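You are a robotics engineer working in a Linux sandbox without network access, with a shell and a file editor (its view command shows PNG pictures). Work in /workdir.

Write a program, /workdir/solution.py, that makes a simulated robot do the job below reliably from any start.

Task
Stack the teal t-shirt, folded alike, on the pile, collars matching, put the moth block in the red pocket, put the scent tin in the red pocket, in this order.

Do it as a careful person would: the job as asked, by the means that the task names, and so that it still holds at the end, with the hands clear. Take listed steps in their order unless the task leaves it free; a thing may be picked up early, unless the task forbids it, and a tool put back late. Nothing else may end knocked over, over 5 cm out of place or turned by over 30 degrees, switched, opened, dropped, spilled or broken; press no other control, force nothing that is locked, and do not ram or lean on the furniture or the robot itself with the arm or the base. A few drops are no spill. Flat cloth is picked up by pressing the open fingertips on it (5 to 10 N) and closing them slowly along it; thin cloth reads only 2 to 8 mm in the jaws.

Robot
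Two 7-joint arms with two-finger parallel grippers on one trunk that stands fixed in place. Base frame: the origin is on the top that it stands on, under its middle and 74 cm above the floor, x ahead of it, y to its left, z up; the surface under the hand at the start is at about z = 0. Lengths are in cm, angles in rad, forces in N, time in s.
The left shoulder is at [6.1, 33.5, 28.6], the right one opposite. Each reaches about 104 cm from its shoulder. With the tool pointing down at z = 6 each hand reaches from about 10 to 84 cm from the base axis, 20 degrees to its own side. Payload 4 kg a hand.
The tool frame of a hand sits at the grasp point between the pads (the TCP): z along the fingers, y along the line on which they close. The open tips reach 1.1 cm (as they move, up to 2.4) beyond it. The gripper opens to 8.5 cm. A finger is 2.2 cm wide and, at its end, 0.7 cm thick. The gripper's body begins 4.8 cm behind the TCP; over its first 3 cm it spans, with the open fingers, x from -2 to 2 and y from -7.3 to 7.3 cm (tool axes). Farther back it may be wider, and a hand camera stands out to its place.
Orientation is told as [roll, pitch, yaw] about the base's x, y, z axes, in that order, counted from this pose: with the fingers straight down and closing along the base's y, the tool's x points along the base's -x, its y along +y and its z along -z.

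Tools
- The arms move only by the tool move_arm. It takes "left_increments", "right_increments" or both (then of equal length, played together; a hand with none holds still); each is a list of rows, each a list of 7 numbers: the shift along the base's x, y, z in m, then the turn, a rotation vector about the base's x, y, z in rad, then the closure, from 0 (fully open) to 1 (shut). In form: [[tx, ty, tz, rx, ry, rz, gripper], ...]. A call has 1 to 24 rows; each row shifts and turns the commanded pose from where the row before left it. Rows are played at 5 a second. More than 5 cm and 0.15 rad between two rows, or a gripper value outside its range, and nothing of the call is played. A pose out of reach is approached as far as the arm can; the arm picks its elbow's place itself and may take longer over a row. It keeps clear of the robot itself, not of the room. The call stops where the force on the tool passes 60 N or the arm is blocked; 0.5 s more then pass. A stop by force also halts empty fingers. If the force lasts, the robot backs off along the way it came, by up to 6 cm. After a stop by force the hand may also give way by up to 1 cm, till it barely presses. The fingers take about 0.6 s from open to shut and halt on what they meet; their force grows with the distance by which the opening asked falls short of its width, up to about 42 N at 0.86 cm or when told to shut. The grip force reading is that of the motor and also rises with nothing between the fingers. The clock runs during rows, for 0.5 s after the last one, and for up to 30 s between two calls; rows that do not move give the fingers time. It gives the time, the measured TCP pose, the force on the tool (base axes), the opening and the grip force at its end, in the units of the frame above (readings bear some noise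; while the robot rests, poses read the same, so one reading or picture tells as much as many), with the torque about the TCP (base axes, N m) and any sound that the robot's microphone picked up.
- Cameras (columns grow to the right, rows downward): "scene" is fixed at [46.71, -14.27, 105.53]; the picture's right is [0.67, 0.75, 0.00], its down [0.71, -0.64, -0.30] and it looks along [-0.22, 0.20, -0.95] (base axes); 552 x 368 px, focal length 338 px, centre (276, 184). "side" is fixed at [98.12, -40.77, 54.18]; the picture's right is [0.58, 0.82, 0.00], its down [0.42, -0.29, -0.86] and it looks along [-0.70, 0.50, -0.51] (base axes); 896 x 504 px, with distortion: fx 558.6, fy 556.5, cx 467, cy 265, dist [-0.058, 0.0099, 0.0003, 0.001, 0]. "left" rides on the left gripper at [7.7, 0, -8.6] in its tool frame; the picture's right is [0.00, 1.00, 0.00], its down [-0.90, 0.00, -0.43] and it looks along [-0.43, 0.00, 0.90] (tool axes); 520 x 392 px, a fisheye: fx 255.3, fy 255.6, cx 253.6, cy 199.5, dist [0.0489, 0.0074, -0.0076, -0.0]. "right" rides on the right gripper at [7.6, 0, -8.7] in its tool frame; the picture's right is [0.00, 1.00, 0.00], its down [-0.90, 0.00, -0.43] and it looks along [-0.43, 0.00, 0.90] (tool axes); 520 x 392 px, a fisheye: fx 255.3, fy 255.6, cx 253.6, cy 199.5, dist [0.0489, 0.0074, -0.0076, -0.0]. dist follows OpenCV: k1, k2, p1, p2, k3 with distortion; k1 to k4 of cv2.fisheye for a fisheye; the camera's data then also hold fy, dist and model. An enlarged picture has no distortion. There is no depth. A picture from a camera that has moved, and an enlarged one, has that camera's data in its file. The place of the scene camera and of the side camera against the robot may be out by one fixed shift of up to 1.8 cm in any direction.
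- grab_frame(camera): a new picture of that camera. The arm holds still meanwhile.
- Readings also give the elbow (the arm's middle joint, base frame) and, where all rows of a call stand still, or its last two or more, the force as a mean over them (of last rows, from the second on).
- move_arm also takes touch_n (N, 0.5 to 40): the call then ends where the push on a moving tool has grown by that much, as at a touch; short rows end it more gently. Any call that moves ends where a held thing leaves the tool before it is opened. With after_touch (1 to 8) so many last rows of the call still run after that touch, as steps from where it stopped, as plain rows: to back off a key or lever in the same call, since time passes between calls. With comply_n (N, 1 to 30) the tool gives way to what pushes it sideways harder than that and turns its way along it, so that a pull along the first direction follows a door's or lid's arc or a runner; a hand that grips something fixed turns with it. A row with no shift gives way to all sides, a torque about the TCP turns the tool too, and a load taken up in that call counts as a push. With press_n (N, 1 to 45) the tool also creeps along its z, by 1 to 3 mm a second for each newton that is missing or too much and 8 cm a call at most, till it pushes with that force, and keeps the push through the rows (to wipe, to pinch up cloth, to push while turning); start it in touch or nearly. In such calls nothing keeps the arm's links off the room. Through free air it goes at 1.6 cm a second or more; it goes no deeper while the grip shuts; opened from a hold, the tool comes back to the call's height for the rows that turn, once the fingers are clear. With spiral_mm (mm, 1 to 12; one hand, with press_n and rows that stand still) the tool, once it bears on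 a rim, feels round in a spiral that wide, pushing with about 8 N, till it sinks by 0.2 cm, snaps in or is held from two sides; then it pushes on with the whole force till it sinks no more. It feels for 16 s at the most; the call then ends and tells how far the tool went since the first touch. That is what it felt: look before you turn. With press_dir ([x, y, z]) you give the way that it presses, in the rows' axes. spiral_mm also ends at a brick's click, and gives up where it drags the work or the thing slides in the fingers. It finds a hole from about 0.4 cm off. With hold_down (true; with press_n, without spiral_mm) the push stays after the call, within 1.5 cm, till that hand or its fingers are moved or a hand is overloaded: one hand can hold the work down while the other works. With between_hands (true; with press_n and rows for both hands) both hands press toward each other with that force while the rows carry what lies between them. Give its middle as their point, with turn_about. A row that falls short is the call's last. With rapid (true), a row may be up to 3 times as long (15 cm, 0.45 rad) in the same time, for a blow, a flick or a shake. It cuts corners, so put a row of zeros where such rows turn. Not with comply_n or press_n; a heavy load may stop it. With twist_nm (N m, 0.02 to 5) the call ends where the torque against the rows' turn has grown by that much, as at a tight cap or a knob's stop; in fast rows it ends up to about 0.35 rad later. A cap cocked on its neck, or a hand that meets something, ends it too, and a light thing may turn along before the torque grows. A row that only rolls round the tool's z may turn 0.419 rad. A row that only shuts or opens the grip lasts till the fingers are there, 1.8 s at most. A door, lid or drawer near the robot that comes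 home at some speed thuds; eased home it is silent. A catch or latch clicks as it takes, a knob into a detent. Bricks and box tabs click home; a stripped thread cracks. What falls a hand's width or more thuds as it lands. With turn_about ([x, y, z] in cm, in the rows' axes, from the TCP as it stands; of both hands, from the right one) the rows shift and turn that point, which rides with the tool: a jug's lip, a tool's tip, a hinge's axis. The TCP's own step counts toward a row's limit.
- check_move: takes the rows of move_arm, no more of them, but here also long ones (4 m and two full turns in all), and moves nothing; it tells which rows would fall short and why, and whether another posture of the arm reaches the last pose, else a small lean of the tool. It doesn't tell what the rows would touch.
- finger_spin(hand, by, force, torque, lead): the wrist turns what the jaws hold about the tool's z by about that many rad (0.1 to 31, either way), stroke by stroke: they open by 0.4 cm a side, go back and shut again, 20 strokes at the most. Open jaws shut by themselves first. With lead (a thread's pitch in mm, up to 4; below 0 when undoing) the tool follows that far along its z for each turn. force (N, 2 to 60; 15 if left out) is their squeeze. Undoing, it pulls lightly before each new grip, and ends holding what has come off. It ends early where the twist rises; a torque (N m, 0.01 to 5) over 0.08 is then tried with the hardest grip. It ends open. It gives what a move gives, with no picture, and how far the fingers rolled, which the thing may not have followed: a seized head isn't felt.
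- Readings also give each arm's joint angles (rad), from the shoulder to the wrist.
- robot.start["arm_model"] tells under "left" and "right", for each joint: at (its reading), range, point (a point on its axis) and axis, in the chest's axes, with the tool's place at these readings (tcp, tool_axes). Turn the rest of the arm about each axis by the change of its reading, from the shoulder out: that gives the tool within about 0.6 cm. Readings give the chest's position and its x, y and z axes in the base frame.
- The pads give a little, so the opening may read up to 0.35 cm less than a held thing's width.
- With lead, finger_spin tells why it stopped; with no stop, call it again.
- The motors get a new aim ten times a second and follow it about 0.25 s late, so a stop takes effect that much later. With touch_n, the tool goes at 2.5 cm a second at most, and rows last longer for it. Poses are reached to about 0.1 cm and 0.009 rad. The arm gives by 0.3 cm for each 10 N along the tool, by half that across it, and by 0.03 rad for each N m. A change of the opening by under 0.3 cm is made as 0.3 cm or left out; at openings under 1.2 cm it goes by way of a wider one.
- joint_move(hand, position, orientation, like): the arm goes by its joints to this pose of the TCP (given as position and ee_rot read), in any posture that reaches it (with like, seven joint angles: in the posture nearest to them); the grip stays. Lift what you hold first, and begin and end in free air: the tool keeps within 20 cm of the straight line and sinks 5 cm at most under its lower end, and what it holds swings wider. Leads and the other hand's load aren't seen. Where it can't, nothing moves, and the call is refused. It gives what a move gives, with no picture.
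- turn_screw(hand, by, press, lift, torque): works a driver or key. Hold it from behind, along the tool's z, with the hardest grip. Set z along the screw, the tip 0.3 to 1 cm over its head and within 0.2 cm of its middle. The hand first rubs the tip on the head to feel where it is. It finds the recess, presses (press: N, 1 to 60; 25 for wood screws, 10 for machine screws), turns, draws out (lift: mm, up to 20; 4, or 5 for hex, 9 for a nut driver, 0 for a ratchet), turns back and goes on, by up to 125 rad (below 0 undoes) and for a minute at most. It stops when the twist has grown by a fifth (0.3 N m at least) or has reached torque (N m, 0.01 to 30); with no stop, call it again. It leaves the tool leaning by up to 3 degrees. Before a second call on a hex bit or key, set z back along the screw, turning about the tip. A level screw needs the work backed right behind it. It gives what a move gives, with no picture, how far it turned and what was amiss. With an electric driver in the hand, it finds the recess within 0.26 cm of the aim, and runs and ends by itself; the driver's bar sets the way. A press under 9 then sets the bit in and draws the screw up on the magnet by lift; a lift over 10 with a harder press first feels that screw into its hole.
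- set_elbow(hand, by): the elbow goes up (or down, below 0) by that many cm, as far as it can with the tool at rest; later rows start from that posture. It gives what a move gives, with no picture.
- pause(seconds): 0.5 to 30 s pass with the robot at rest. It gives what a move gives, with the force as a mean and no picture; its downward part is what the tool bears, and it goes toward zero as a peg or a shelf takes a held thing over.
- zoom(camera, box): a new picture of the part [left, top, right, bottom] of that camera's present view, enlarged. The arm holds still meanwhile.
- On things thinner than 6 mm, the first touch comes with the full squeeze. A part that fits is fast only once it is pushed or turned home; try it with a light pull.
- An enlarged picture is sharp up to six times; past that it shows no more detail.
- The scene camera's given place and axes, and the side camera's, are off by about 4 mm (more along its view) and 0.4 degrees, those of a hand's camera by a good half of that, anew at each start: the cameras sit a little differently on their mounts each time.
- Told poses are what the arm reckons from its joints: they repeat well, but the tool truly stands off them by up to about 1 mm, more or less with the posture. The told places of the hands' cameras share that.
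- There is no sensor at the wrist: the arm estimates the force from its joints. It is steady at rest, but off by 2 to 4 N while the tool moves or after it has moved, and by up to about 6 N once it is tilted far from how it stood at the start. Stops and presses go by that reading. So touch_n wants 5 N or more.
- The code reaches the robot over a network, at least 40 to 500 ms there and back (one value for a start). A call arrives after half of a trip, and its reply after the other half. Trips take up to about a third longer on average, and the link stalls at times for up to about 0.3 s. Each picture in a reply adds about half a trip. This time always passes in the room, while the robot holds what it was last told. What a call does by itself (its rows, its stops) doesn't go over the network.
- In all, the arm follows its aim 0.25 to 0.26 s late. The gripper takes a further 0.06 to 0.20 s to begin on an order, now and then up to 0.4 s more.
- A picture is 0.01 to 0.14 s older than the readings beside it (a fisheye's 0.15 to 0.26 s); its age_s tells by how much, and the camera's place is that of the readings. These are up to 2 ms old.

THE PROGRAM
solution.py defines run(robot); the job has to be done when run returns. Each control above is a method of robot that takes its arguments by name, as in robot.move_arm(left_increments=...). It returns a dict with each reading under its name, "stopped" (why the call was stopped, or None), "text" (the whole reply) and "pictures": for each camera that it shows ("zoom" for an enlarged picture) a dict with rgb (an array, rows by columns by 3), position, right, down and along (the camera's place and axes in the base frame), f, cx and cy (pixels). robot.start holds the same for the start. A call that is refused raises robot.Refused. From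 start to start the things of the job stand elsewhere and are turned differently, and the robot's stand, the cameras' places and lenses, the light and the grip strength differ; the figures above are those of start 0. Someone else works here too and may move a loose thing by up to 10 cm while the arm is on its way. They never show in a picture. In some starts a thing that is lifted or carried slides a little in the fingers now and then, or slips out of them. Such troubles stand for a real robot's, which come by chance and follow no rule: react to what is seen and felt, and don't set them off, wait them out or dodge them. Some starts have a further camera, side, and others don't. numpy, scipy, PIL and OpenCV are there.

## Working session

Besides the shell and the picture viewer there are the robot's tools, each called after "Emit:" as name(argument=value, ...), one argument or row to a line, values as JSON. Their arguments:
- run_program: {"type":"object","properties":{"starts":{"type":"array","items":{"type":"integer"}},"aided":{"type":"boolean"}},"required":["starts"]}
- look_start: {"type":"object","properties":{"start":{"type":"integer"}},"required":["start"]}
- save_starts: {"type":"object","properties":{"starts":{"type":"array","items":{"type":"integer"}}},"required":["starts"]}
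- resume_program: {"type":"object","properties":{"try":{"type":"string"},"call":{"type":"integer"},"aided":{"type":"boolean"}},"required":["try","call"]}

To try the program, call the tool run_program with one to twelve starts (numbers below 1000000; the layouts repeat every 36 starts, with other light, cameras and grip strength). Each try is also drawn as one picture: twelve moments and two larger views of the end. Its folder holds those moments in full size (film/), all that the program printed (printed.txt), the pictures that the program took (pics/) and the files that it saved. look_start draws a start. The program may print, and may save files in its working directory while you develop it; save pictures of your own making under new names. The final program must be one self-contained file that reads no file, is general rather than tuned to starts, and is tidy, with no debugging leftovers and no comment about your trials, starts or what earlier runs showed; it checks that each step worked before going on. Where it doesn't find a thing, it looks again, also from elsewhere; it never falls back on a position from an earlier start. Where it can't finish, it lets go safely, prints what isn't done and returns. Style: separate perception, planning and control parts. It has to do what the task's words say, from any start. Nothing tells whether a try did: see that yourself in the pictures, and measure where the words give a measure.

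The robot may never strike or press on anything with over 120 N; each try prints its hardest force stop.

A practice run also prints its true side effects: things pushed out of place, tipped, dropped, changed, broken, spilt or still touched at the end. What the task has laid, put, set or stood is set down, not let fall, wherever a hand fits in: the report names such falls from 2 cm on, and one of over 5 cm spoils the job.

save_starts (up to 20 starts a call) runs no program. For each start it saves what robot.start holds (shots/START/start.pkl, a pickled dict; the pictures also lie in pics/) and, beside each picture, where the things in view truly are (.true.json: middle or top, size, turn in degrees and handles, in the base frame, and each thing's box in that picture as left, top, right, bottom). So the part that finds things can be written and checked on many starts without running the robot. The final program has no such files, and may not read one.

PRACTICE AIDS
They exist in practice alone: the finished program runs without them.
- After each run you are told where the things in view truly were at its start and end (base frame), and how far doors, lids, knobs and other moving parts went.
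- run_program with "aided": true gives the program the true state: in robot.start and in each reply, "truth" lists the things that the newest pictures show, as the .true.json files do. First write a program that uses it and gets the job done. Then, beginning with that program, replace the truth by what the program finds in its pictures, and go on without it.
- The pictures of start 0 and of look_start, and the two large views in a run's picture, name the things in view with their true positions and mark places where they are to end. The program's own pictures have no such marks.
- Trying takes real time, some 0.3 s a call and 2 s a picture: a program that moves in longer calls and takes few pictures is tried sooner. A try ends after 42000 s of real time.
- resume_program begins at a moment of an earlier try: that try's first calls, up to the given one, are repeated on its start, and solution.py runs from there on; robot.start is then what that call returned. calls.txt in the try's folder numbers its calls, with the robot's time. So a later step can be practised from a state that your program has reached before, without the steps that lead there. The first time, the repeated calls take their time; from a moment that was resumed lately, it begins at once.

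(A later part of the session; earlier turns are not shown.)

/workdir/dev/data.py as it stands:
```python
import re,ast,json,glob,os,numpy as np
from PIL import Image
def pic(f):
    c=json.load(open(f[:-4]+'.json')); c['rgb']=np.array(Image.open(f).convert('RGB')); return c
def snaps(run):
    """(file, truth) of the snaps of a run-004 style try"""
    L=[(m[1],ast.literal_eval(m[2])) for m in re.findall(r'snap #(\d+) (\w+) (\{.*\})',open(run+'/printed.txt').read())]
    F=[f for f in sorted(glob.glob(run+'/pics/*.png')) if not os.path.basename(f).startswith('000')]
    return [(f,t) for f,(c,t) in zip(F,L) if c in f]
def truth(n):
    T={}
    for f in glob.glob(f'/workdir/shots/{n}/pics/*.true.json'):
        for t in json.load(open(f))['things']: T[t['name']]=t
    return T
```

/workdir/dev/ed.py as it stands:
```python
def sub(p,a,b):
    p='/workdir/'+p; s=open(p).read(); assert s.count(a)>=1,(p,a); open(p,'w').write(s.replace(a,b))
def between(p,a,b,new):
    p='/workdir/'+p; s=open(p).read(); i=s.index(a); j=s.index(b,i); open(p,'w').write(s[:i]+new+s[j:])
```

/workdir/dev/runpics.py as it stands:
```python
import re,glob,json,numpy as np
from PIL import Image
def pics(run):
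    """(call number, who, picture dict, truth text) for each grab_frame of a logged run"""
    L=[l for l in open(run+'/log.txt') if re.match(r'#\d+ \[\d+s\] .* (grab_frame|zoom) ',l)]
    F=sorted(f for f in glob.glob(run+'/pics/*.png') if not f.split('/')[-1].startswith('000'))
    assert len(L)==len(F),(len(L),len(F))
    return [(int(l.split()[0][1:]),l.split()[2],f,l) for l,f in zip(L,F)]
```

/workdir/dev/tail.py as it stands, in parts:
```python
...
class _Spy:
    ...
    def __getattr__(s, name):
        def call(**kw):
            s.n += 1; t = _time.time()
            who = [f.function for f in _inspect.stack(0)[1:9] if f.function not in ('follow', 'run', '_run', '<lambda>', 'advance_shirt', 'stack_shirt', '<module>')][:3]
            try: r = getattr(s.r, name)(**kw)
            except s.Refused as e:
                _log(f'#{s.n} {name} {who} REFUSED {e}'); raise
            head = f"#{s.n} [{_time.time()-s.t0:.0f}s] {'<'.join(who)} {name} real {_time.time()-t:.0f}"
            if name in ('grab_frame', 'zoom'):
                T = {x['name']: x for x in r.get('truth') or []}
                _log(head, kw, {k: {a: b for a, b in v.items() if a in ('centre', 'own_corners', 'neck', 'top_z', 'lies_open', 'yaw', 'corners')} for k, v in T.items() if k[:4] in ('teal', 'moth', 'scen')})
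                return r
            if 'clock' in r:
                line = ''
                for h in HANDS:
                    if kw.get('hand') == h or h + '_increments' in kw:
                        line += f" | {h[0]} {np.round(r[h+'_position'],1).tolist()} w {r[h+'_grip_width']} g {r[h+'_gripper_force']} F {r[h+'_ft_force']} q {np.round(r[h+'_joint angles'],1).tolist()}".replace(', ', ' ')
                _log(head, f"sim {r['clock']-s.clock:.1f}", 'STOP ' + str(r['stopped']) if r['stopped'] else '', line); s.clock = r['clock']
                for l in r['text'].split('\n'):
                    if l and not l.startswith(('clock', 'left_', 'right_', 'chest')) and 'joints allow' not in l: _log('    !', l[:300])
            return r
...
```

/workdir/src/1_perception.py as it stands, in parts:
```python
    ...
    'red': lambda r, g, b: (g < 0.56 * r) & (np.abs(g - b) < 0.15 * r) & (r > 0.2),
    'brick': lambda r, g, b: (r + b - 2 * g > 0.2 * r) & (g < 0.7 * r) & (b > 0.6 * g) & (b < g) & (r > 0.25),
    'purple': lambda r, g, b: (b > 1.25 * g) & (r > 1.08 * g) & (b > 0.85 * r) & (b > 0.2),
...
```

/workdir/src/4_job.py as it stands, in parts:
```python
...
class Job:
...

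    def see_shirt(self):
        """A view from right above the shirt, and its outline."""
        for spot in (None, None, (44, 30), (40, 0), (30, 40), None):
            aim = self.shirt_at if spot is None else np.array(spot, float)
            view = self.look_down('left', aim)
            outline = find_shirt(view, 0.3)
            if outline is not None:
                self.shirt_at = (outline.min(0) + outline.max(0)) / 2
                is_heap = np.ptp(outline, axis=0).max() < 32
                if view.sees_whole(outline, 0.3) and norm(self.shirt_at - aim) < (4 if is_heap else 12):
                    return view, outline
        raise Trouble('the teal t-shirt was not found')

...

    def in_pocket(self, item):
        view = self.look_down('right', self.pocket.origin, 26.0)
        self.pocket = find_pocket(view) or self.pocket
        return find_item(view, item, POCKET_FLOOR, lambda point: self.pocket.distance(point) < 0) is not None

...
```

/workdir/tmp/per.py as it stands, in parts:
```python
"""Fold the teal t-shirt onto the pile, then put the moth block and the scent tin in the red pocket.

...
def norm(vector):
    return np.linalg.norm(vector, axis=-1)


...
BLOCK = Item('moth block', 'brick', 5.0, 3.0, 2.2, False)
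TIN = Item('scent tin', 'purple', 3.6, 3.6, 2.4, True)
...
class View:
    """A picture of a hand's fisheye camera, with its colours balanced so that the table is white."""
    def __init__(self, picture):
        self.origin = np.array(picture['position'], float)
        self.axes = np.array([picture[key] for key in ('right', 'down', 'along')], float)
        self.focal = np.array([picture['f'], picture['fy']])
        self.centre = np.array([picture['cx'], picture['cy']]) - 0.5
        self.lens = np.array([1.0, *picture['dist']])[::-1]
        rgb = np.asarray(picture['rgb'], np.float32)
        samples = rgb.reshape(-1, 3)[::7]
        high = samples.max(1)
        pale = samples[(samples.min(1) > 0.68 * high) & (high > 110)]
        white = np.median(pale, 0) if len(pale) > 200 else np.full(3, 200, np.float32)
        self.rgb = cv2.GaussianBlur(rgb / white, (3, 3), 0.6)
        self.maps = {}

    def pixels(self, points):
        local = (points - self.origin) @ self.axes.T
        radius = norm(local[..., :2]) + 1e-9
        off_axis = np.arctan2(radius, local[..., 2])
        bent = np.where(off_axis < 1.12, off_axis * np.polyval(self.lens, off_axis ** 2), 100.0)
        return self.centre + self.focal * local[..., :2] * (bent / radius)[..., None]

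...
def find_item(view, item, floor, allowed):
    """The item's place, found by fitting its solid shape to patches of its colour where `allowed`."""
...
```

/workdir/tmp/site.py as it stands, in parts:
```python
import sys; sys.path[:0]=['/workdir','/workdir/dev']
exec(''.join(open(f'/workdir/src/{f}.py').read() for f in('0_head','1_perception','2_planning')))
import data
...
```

View /workdir/tmp/m.png

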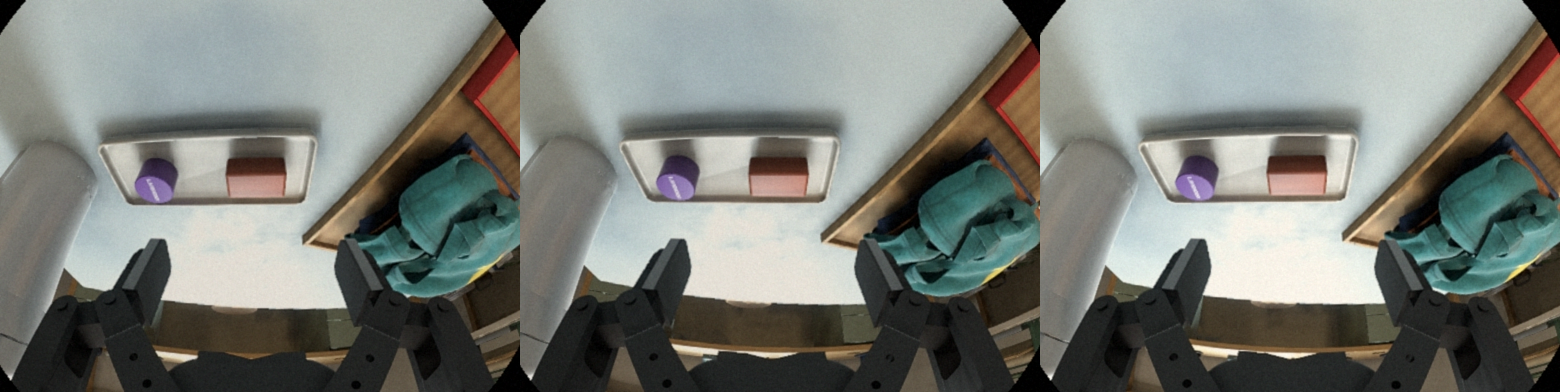

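```bash
cd /workdir; cat > dev/t_items.py <<'EOF'
import sys,glob; sys.path[:0]=['/workdir/dev','/workdir']
exec(''.join(open(f'/workdir/src/{f}.py').read() for f in('0_head','1_perception')))
from runpics import pics
import data,ast
np.set_printoptions(precision=2,suppress=True,linewidth=200)
for run in sys.argv[1:]:
    out=[]; seen=set()
    for n,w,f,l in pics(run):
        if not any(k in w for k in('pick','in_pocket','survey','locate')) or 'right' not in f or "} {'" not in l: continue
        T=ast.literal_eval(l[l.index("} {'")+2:]); pic=data.pic(f)
        key=(tuple(np.round(np.array(pic['position'])/3)),str([T.get(k,{}).get('centre') for k in('moth block','scent tin')]))
        if key in seen: continue
        seen.add(key); v=View(pic)
        for it in (BLOCK,TIN):
            if it.name not in T: continue
            c=np.array(T[it.name]['centre']); u=v.pixels(c)
            if not(40<u[0]<480 and 30<u[1]<235) or norm(c-v.origin)>60: continue
            r=find_item(v,it,c[2]-it.height/2,lambda p:norm(p-c[:2])<25)
            e=None if r is None else norm(r.origin-c[:2])
            out.append(f"{n}{w.split('<')[1][:4]}:{it.name[0]}={'NONE' if e is None else round(e,1)}")
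    print(run[-7:],' '.join(out))
EOF
python3 - <<'EOF'
import sys; sys.path[:0]=['dev','.','tmp']
import data,numpy as np
from per import *
np.set_printoptions(precision=2,suppress=True,linewidth=200)
v=View(data.pic('runs/005_start1/pics/138_right.png'))
for y in (150,165,175,185,192,200): 
    r,g,b=v.rgb[y,256]; print(y,np.array([r,g/r,b/g,(r+b-2*g)/r]))
r,g,b=v.rgb[185,200]; print('dish',np.array([r,g/r,b/g,(r+b-2*g)/r]))
EOF
```

```text
150 [0.49 0.88 0.89 0.03]
165 [0.33 0.54 0.74 0.31]
175 [0.8  0.63 0.88 0.3 ]
185 [1.15 0.73 0.94 0.23]
192 [1.15 0.78 0.94 0.17]
200 [0.6  0.8  0.82 0.05]
dish [1.09 0.93 0.97 0.04]
```

```bash
cd /workdir; python3 - <<'EOF'
import sys; sys.path[:0]=['dev']
from ed import sub
sub('src/1_perception.py',"(r + b - 2 * g > 0.2 * r) & (g < 0.7 * r) & (b > 0.6 * g) & (b < g) & (r > 0.25),","(b * r > g * (g + 0.12 * r)) & (g > 0.42 * r) & (g < 0.84 * r) & (b < g) & (r > 0.2),")
EOF
time python3 dev/t_items.py runs/005_start{0,1,2,3,4,5,7,9,13,14,17,19}
```

```text
_start0 3look:m=0.3 3look:s=0.4
_start1 3look:m=0.3 3look:s=0.4 5look:m=0.1 111pick:m=0.2 111pick:s=0.3 114look:m=0.3 114look:s=0.4 149pick:m=0.1 149pick:s=0.3 159look:m=0.4 161pick:s=0.3 164look:s=0.5 166look:s=0.4 168look:m=NONE 170look:s=0.3 172look:s=0.5 174look:m=0.4 176look:m=NONE 210look:m=0.4
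_start2 3look:m=0.7 3look:s=0.6 97pick:m=0.6 97pick:s=0.5 107look:m=0.5 109pick:s=0.6 112look:s=0.6 114look:s=0.7 116look:m=NONE 118look:s=0.6 120look:s=0.6 122look:m=NONE
_start3 3look:m=0.4 3look:s=0.4 98pick:m=0.4 98pick:s=0.5 108look:m=0.4 110pick:s=0.5 113look:s=0.5 115look:s=0.4 117look:m=NONE 119look:s=0.4 121look:s=0.5 123look:m=1.4 125look:m=NONE
_start4 3look:s=0.5 98pick:m=0.2 98pick:s=0.1 108look:m=0.2 110pick:s=0.0 113look:s=0.2 115look:s=0.5 117look:m=NONE 119look:s=0.2 121look:s=0.6 123look:m=0.6 125look:m=NONE
_start5 3look:m=0.3 3look:s=0.3 5look:m=0.3 5look:s=0.3 7look:m=0.3 7look:s=0.3 111pick:m=0.3 111pick:s=0.3 121look:m=0.4 123pick:s=0.3 126look:s=0.3 128look:s=0.3 130look:m=NONE 130look:s=0.2 132look:s=0.5 134look:s=0.5 136look:m=0.5 136look:s=0.3 138look:m=NONE 138look:s=0.5
_start7 2look:m=0.0 2look:s=0.1
_start9 3look:s=0.2 107pick:m=0.1 107pick:s=0.1 117look:m=0.1 121pick:s=0.1 131look:m=0.2 131look:s=0.0
start13 3look:m=0.0 3look:s=0.2 95pick:m=0.1 95pick:s=0.1 105look:m=0.1 107pick:s=0.1 110look:s=0.2 112look:m=0.1 112look:s=0.2 114look:m=NONE 116look:s=0.3 118look:s=0.5 120look:m=NONE 122look:m=1.1
start14 3look:m=0.2
start17 3look:m=0.2 3look:s=0.2 97pick:m=0.2 97pick:s=0.2 107look:m=0.1 111pick:s=0.1 121look:m=0.1 121look:s=0.2
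start19 3look:m=0.3 3look:s=0.3 112pick:m=0.2 112pick:s=0.2 122look:m=0.4 124pick:s=0.3 127look:s=0.3 129look:s=0.3 131look:m=NONE 135look:s=0.3 137look:m=NONE
real	0m16.294s
user	0m14.824s
sys	0m1.477s
```

```bash
cd /workdir; python3 - <<'EOF'
import sys; sys.path[:0]=['dev','.','tmp']
from runpics import pics
import data,cv2,numpy as np,ast
from per import *
np.set_printoptions(precision=1,suppress=True,linewidth=200)
rows=[]
for s in (1,2,3,17):
    P=[p for p in pics(f'runs/005_start{s}') if 'see_shirt' in p[1]]
    ims=[]
    for n,w,f,l in P:
        T=ast.literal_eval(l[l.index("} {'")+2:])['teal t-shirt']; print(s,n,T['top_z'],T['centre'][2],T['lies_open'],np.array(T['own_corners']).ravel(),T['neck'])
        if T['lies_open']>.5 and len(ims)<4:
            v=View(data.pic(f)); u=v.pixels(np.array(T['centre'])).astype(int); i=cv2.imread(f)[max(0,u[1]-115):,u[0]-115:][:230,:230]
            ims.append(cv2.resize(cv2.convertScaleAbs(i,alpha=1.5),(480,480),interpolation=cv2.INTER_CUBIC))
    while len(ims)<4: ims.append(ims[0]*0)
    rows.append(np.hstack(ims))
cv2.imwrite('tmp/m.png',np.vstack(rows[:3]))
EOF
```

```text
1 12 11.1 3.2 0.21 [47.5 46.   0.1 50.8 39.5  0.1 43.1 30.7  0.1 56.  46.6  0.1] [51.4, 30.1, 0.5]
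1 27 3.8 0.8 0.62 [64.6 -2.1  0.5 33.4 -2.6  1.1 25.7 22.   0.6 66.9 21.2  1.8] [47.2, 11.8, 0.6]
1 43 3.2 0.5 0.92 [ 28.5 -11.2   0.2  17.9  19.    0.6  47.3  29.    0.7  58.7  -3.1   0.4] [62.6, 16.7, 0.2]
1 57 3.2 0.6 0.72 [23.2  0.   1.7 17.9 18.9  0.6 47.3 29.   0.7 54.2 11.6  1.7] [62.5, 16.5, 0.2]
1 71 3.4 0.7 0.53 [23.   0.4  1.7 21.9  6.4  1.4 51.4 18.   1.8 55.1 11.1  2.2] [62.3, 16.7, 0.2]
1 84 3.4 0.7 0.52 [23.1  0.4  1.7 21.9  6.4  1.4 51.3 18.2  1.7 54.7 11.   2.2] [62.0, 16.4, 0.2]
2 12 11.1 3.2 0.21 [43.6 60.9  0.1 43.4 53.6  0.1 32.5 49.4  0.1 51.4 57.4  0.1] [39.6, 45.0, 0.5]
2 27 3.7 0.7 0.63 [65.9  1.9  0.2 34.4  0.3  0.2 27.2 25.   1.  67.4 25.7  1.7] [48.8, 15.6, 0.6]
2 42 2.9 0.5 0.93 [27.8 -5.6  0.4 14.6 23.2  0.4 41.9 36.8  0.8 56.   6.2  0.7] [59.1, 25.6, 0.2]
2 56 2.9 0.6 0.73 [22.2  5.4  2.2 14.6 23.2  0.4 41.9 36.8  0.8 49.9 18.4  1.5] [59.1, 25.5, 0.2]
2 70 3.3 0.7 0.55 [21.8  5.5  2.  18.5 12.7  1.9 48.3 23.3  1.4 50.8 16.9  1.6] [59.0, 25.6, 0.2]
3 12 11.1 3.2 0.21 [44.8 38.3  0.1 47.3 31.4  0.1 38.6 23.6  0.1 53.3 37.8  0.1] [46.8, 22.0, 0.5]
3 27 4.3 0.9 0.61 [65.7 -1.8  0.9 34.1 -3.1  0.6 27.  20.1  0.6 66.3 21.6  2.4] [48.0, 13.3, 0.6]
3 43 3.2 0.4 0.94 [ 29.1 -15.4   0.3  19.6  15.5   0.7  48.3  25.9   0.8  59.9  -6.7   0.8] [64.5, 12.9, 0.2]
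3 57 3.2 0.6 0.75 [25.9 -4.3  1.3 19.6 15.5  0.7 48.3 25.9  0.8 56.1  4.6  1.9] [64.5, 12.9, 0.2]
3 71 4.3 0.8 0.53 [25.8 -4.1  1.4 24.1  1.7  2.  52.8 10.1  2.4 56.2  4.3  2. ] [64.4, 12.9, 0.2]
17 12 11.1 3.2 0.21 [36.7 53.1  0.1 38.7 46.1  0.1 29.6 38.8  0.1 45.1 52.1  0.1] [37.7, 36.7, 0.5]
17 27 3.8 0.9 0.61 [65.8  4.8  0.5 34.4  2.7  0.6 26.7 28.2  1.  66.5 27.4  2.2] [48.1, 18.1, 0.6]
17 42 3.5 0.5 0.93 [27.3  0.8  0.3 24.6 32.7  0.3 55.2 35.9  0.8 57.3  2.6  0.7] [67.9, 20.1, 0.2]
17 56 3.5 0.6 0.72 [26.3 13.1  1.6 24.7 32.7  0.3 55.2 35.9  0.8 56.5 17.   1.1] [67.8, 20.0, 0.2]
17 70 3.8 0.8 0.53 [26.3 13.5  1.3 25.6 20.7  1.8 56.5 21.4  2.1 56.7 14.7  1.3] [67.9, 19.9, 0.2]
```

View /workdir/tmp/m.png

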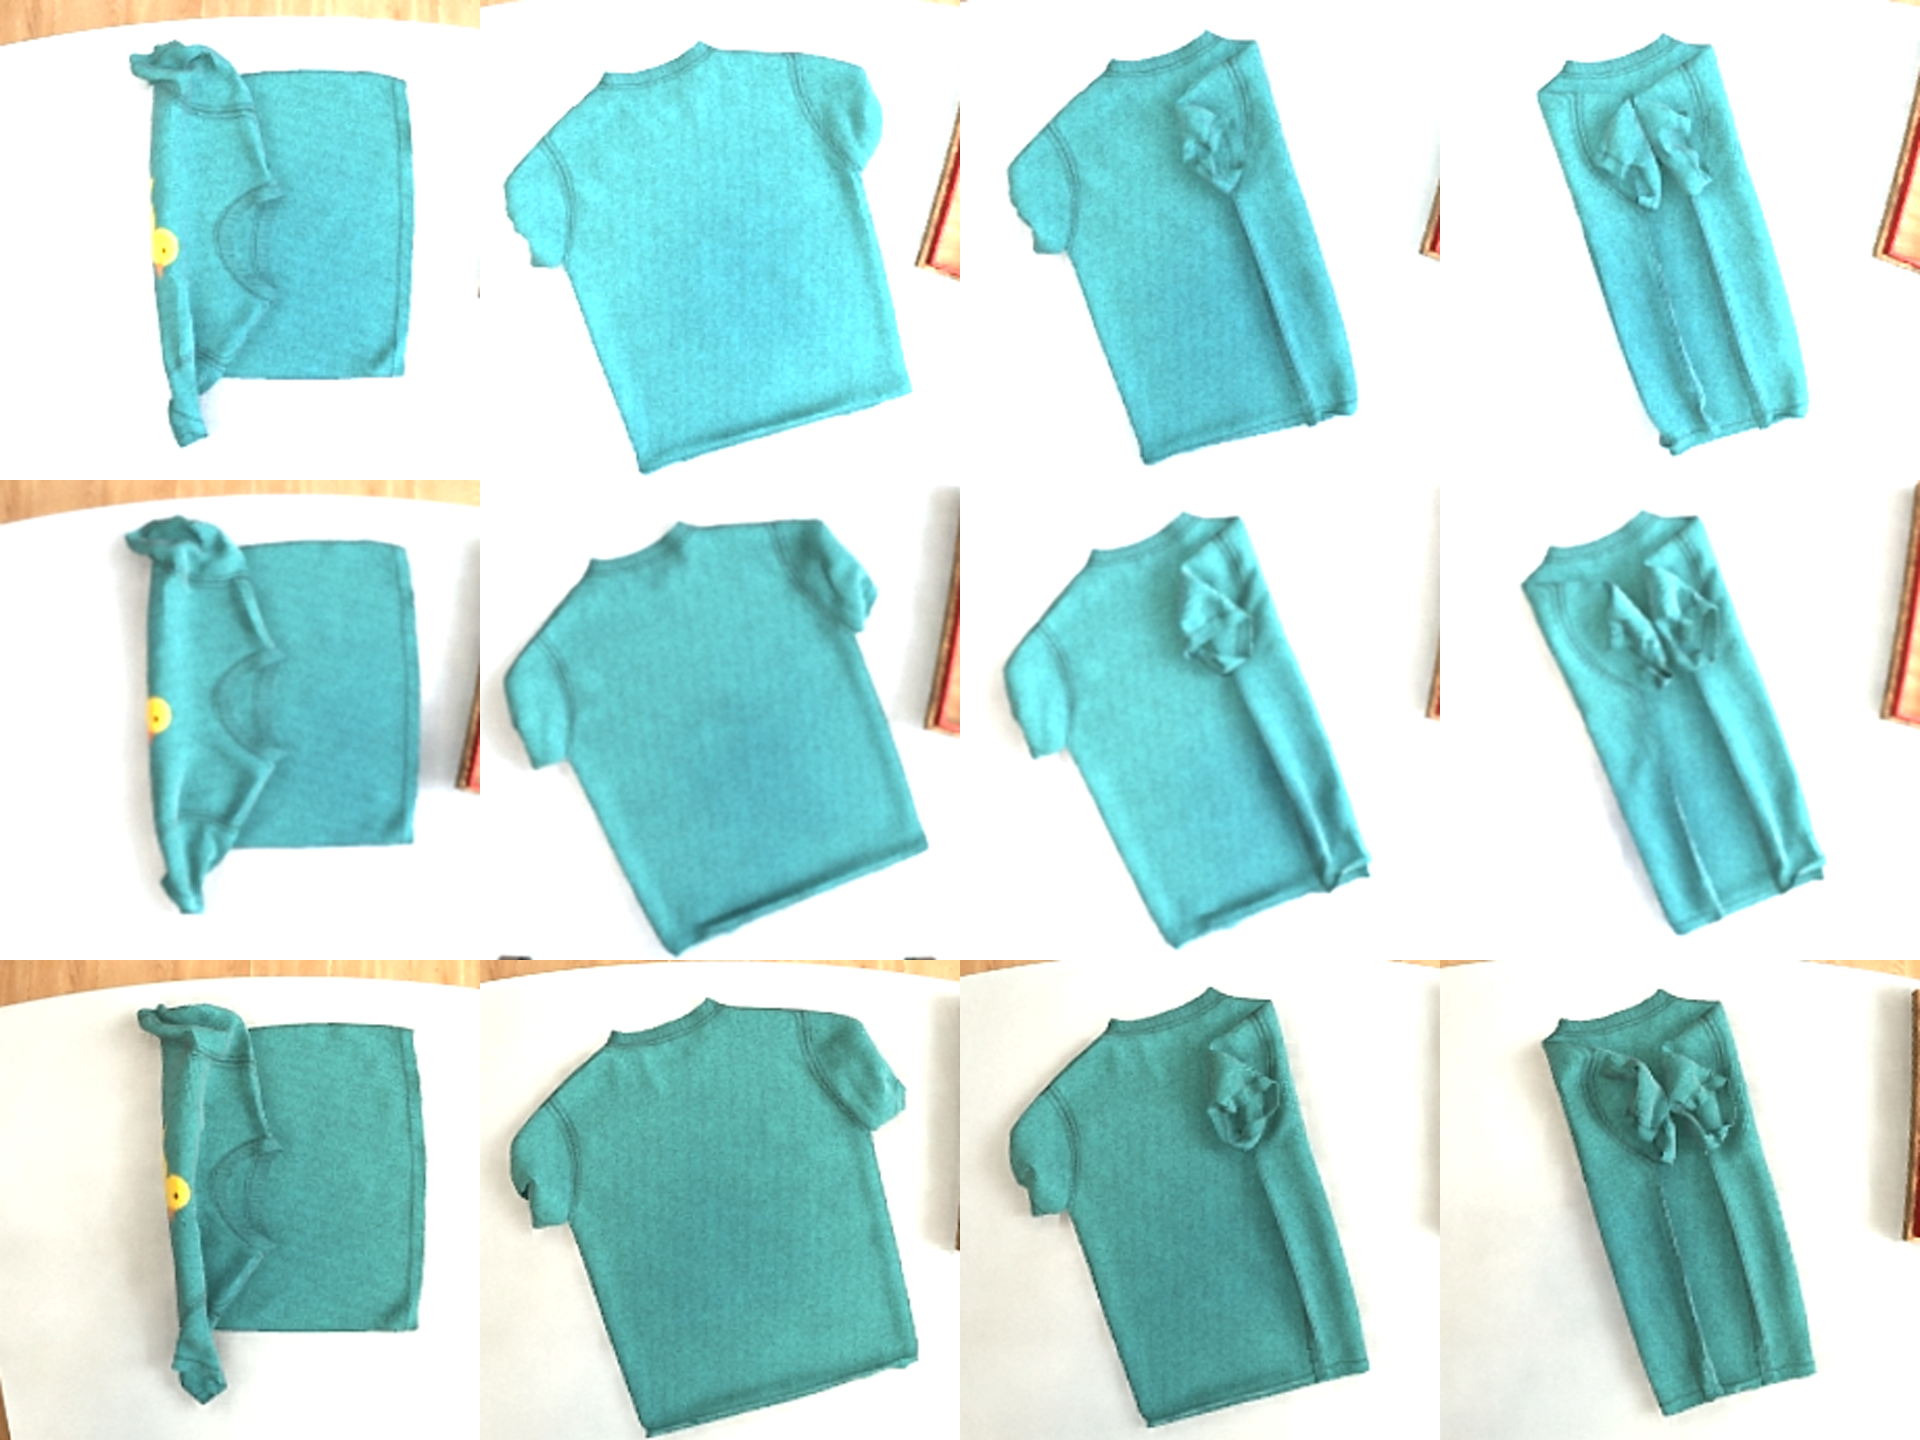

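```bash
cd /workdir; cat dev/mock2.py; cp -r src tmp/src_005
```

```text
"""Offline stand-in: arm kinematics, flat-shaded pictures and a scripted shirt."""
import sys,os,pickle,json,glob,numpy as np,cv2
sys.path[:0]=['/workdir','/workdir/dev']
from kin import Arm,R0; import data
from scipy.spatial.transform import Rotation as Rot
n=int(sys.argv[1]); d=f'/workdir/tmp/dry_start{n}'; os.makedirs(d,exist_ok=True); os.chdir(d)
import solution as S
def shape(f,k):
    s=[x for x in data.snaps('/workdir/runs/004_start8') if 'left' in x[0]][k]; C=S.find_shirt(S.View(data.pic(s[0])),.3); return f(C).local(C)
def heapframe(C): a,b=S.find_cuffs(C); return S.Frame(a.origin,S.angle(b.origin-a.origin))
HEAP=shape(heapframe,0); OUT=shape(lambda C:S.find_hem(C,1.6,13),1); FLAT=shape(lambda C:S.find_hem(C,.3,20),2)
def seg(p,q,a,b):
    t=np.linspace(0,1,12)[:,None]; return np.linalg.norm((p+t*(q-p))[:,None]-(a+t*(b-a))[None],axis=2).min()
class Mock:
    class Refused(Exception): pass
    def __init__(s):
        s.start=pickle.load(open(f'/workdir/shots/{n}/start.pkl','rb')); s.T=T=data.truth(n); s.s=dict(s.start,text='',stopped=None); s.worst={}
        s.arm={h:Arm(s.start,h) for h in S.HANDS}
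        for a in s.arm.values(): a.rng[2]=[-1e-3,1e-3]
        s.q={h:np.array(s.start[h+'_joint angles']) for h in S.HANDS}; s.fresh={h:True for h in S.HANDS}
        t=np.array(T['teal t-shirt']['own_corners'])[:,:2]; f=S.Frame(t[2],S.angle(t[3]-t[2])); f.origin=f.at(-1.6); s.put(f,HEAP)
        s.left=T['teal t-shirt']['centre'][1]+16; s.far=61.2 if n in(9,14,16) else 71.3
        if 'red pocket' in T: p=T['red pocket']; s.pocket=S.Frame(np.array(p['top'][:2]),np.radians(p['yaw']-90))
        else: s.pocket=S.Frame(np.array([53.,-28]),0.)
        s.items={i:S.Frame(np.array(T[i.name]['centre'][:2]),np.radians(T[i.name]['yaw']+90)) for i in(S.BLOCK,S.TIN)}; s.held=None
        s.left=max(s.left,s.pocket.origin[1]+66)
    def put(s,f,L,z=.3): s.shirt=np.c_[f.origin+L[:,:1]*f.along+L[:,1:]*f.across,np.full(len(L),z)]
    def warn(s,key,val,msg):
        import inspect; w=[f.function for f in inspect.stack(0) if f.function in('survey','shake_out','lay_flat','fold_side','stack','stow','see_shirt','stack_shirt')][0]
        k=(w,key)
        if val>s.worst.get(k,(-1e9,))[0]: s.worst[k]=(val,msg)
    def set(s,h,p,R,q0):
        q0=np.array(q0,float); q0[2]=0; q,ep,er=s.arm[h].ik(np.array(p),R,q0,150); s.q[h]=q
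        if ep>.5 or er>.05: s.warn(h+' short',ep+10*er,f'{np.round(p)} {ep:.1f} {er:.2f} q{q.round(1)}')
        if abs(q[6])>2.85: s.warn(h+' j7',abs(q[6]),f'{q[6]:.2f}')
        s.s[h+'_position']=list(p); s.s[h+'_ee_rot']=list(R.as_euler('xyz')); s.s[h+'_joint angles']=list(q)
    def caps(s,h):
        x,R,P,A=s.arm[h].fk(s.q[h]); sh=S.SHOULDER[h]; g=3.0+.27*s.s[h+'_grip_width']
        return dict(base=(sh*[1,1,0],sh,4.7),upper=(sh,P[3],4.7),fore=(P[3],P[5],4.5),wrist=(P[5],x-R[:,2]*13,4.4),knuckle=(x-R[:,2]*6.5-R[:,1]*g,x-R[:,2]*6.5+R[:,1]*g,2),cam=(x+R@[7.7,0,-8.6],x+R@[7.7,0,-12],2.6))
    def clear(s):
        if any(s.fresh.values()): return
        L,Rr=s.caps('left'),s.caps('right'); M=dict(mast=(np.array([2,0,0.]),np.array([2,0,100.]),2))
        own=lambda C:({k:C[k] for k in('wrist','knuckle','cam')},{k:C[k] for k in('base','upper')})
        for nm,(A,B) in dict(arms=(L,Rr),lmast=(L,M),rmast=(Rr,M),lown=own(L),rown=own(Rr)).items():
            c,w=min((seg(a[0],a[1],b[0],b[1])-a[2]-b[2],(i,j)) for i,a in A.items() for j,b in B.items())
            if c<3: s.warn(nm,-c,f"{c:.1f} {w} L{np.round(s.s['left_position'])} R{np.round(s.s['right_position'])}")
    def joint_move(s,hand,position,orientation,like):
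        s.s=dict(s.s); s.fresh[hand]=False; s.set(hand,position,Rot.from_euler('xyz',orientation),like); s.clear(); return s.s
    def move_arm(s,**k):
        s.s=dict(s.s); H=[h for h in S.HANDS if h+'_increments' in k]; N=len(k[H[0]+'_increments']); assert N<=24
        for i in range(N):
            for h in H:
                r=k[h+'_increments'][i]; assert np.linalg.norm(r[:3])<=.05 and np.linalg.norm(r[3:6])<=.15 and 0<=r[6]<=1,r
                p=np.array(s.s[h+'_position'])+np.array(r[:3])*100; R=Rot.from_rotvec(r[3:6])*Rot.from_euler('xyz',s.s[h+'_ee_rot'])
                if s.fresh[h]: s.s[h+'_position']=list(p)
                else: s.set(h,p,R,s.q[h])
                w=max(.3,8.5*(1-r[6]))
                if h=='right':
                    tip=(p+2.4*R.apply([0,0,-1])); hd=S.angle(R.apply([0,1,0]))
                    for it,f in s.items.items():
                        if s.held is None and np.linalg.norm(f.origin-tip[:2])<1 and tip[2]<2 and w<it.length: s.held=it
                    if s.held:
                        s.items[s.held]=S.Frame(tip[:2],hd)
                        if w>s.held.length: s.held=None
                        else: w=s.held.length
                s.s[h+'_grip_width']=w
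            if i%2==(N-1)%2: s.clear()
        s.s['clock']+=.5+.2*N; return s.s
    def zoom(s,camera,box): return dict(s.s,pictures=dict(zoom=s.start['pictures']['left']))
    def grab_frame(s,camera):
        if camera not in S.HANDS: return dict(s.s,pictures=s.start['pictures'])
        R=Rot.from_euler('xyz',s.s[camera+'_ee_rot']).as_matrix()@R0
        c=dict(s.start['pictures'][camera],position=s.s[camera+'_position']+R@[7.7,0,-8.6],right=R@[0,1,0],down=R@[-.902,0,-.431],along=R@[-.431,0,.902],rgb=np.full((392,520,3),(150,100,60),np.uint8))
        V=S.View(c); im=c['rgb']
        def poly(P,col,dense=True):
            P=np.array(P,float)
            if dense: P=np.vstack([a+np.linspace(0,1,60)[:,None]*(b-a) for a,b in zip(P,np.roll(P,-1,0))])
            l=(P-V.origin)@V.axes.T; r=np.linalg.norm(l[:,:2],axis=1); t=np.arctan2(r,l[:,2]); u=V.centre+V.focal*l[:,:2]*(np.where(t<1.3,t*np.polyval(V.lens,t*t),t*1.07)/r)[:,None]
            u=(u*16).astype(np.int32); cv2.fillPoly(im,[u if dense is not None else cv2.convexHull(u)],col,cv2.LINE_AA,4)
        box=lambda f,a,b,z:[[*f.at(i*a/2,j*b/2),z] for i,j in((1,1),(1,-1),(-1,-1),(-1,1))]
        poly([[s.far,s.left,0],[s.far,s.left-128,0],[s.far-80,s.left-128,0],[s.far-80,s.left,0]],(200,200,200))
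        poly(box(S.Frame(s.pocket.at(0,-11.5),s.pocket.yaw),28,31,3.2),(180,137,97)); poly(box(s.pocket,26.8,6.8,3.6),(170,45,42)); poly(box(s.pocket,25.6,5.6,3.6),(180,137,97))
        poly(box(S.Frame(s.pocket.at(0,-15.25),s.pocket.yaw),21.8,18.1,4.2),(205,127,74))
        for it,f in s.items.items(): poly(S.solid_points(it,f,.4),(150,105,178) if it.is_round else (190,102,80),None)
        poly(s.shirt,(60,135,125),False)
        if s.s[camera+'_grip_width']>6:
            for x in(150,365): cv2.fillPoly(im,[np.array([[x-12,240],[x+12,240],[x+(x-257)*.6+45,392],[x+(x-257)*.6-45,392]],np.int32)],(25,25,25))
        return dict(s.s,pictures={camera:c})
M=Mock()
def after(name,fn):
    old=getattr(S.Job,name)
    def new(self,*a): r=old(self,*a); fn(self,*a); return r
    setattr(S.Job,name,new)
after('shake_out',lambda j,o:M.put(S.Frame(j.shirt_at+[4.5,-13.5],1.65),OUT))
after('lay_flat',lambda j,*a:M.put(j.flat,FLAT))
def folded(j,o,f,side,hw):
    L=f.local(M.shirt[:,:2]); L[:,1]=side*np.minimum(side*L[:,1],hw); M.put(f,L)
after('fold_side',folded)
after('stack',lambda j,*a:M.put(j.pile,np.array([[a*11,b*9] for a,b in((1,1),(1,-1),(-1,-1),(-1,1))]).repeat(1,0),5.8))
import io,contextlib; o=io.StringIO()
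with contextlib.redirect_stdout(o): S.run(M)
site=[l for l in open('log.txt') if l.startswith('SITE')]
print(n,o.getvalue().replace('\n',' | ')[-700:],site and site[0][5:-1],f"clock {M.s['clock']:.0f}")
for k,v in M.worst.items(): print('    ',k,v[1])
```

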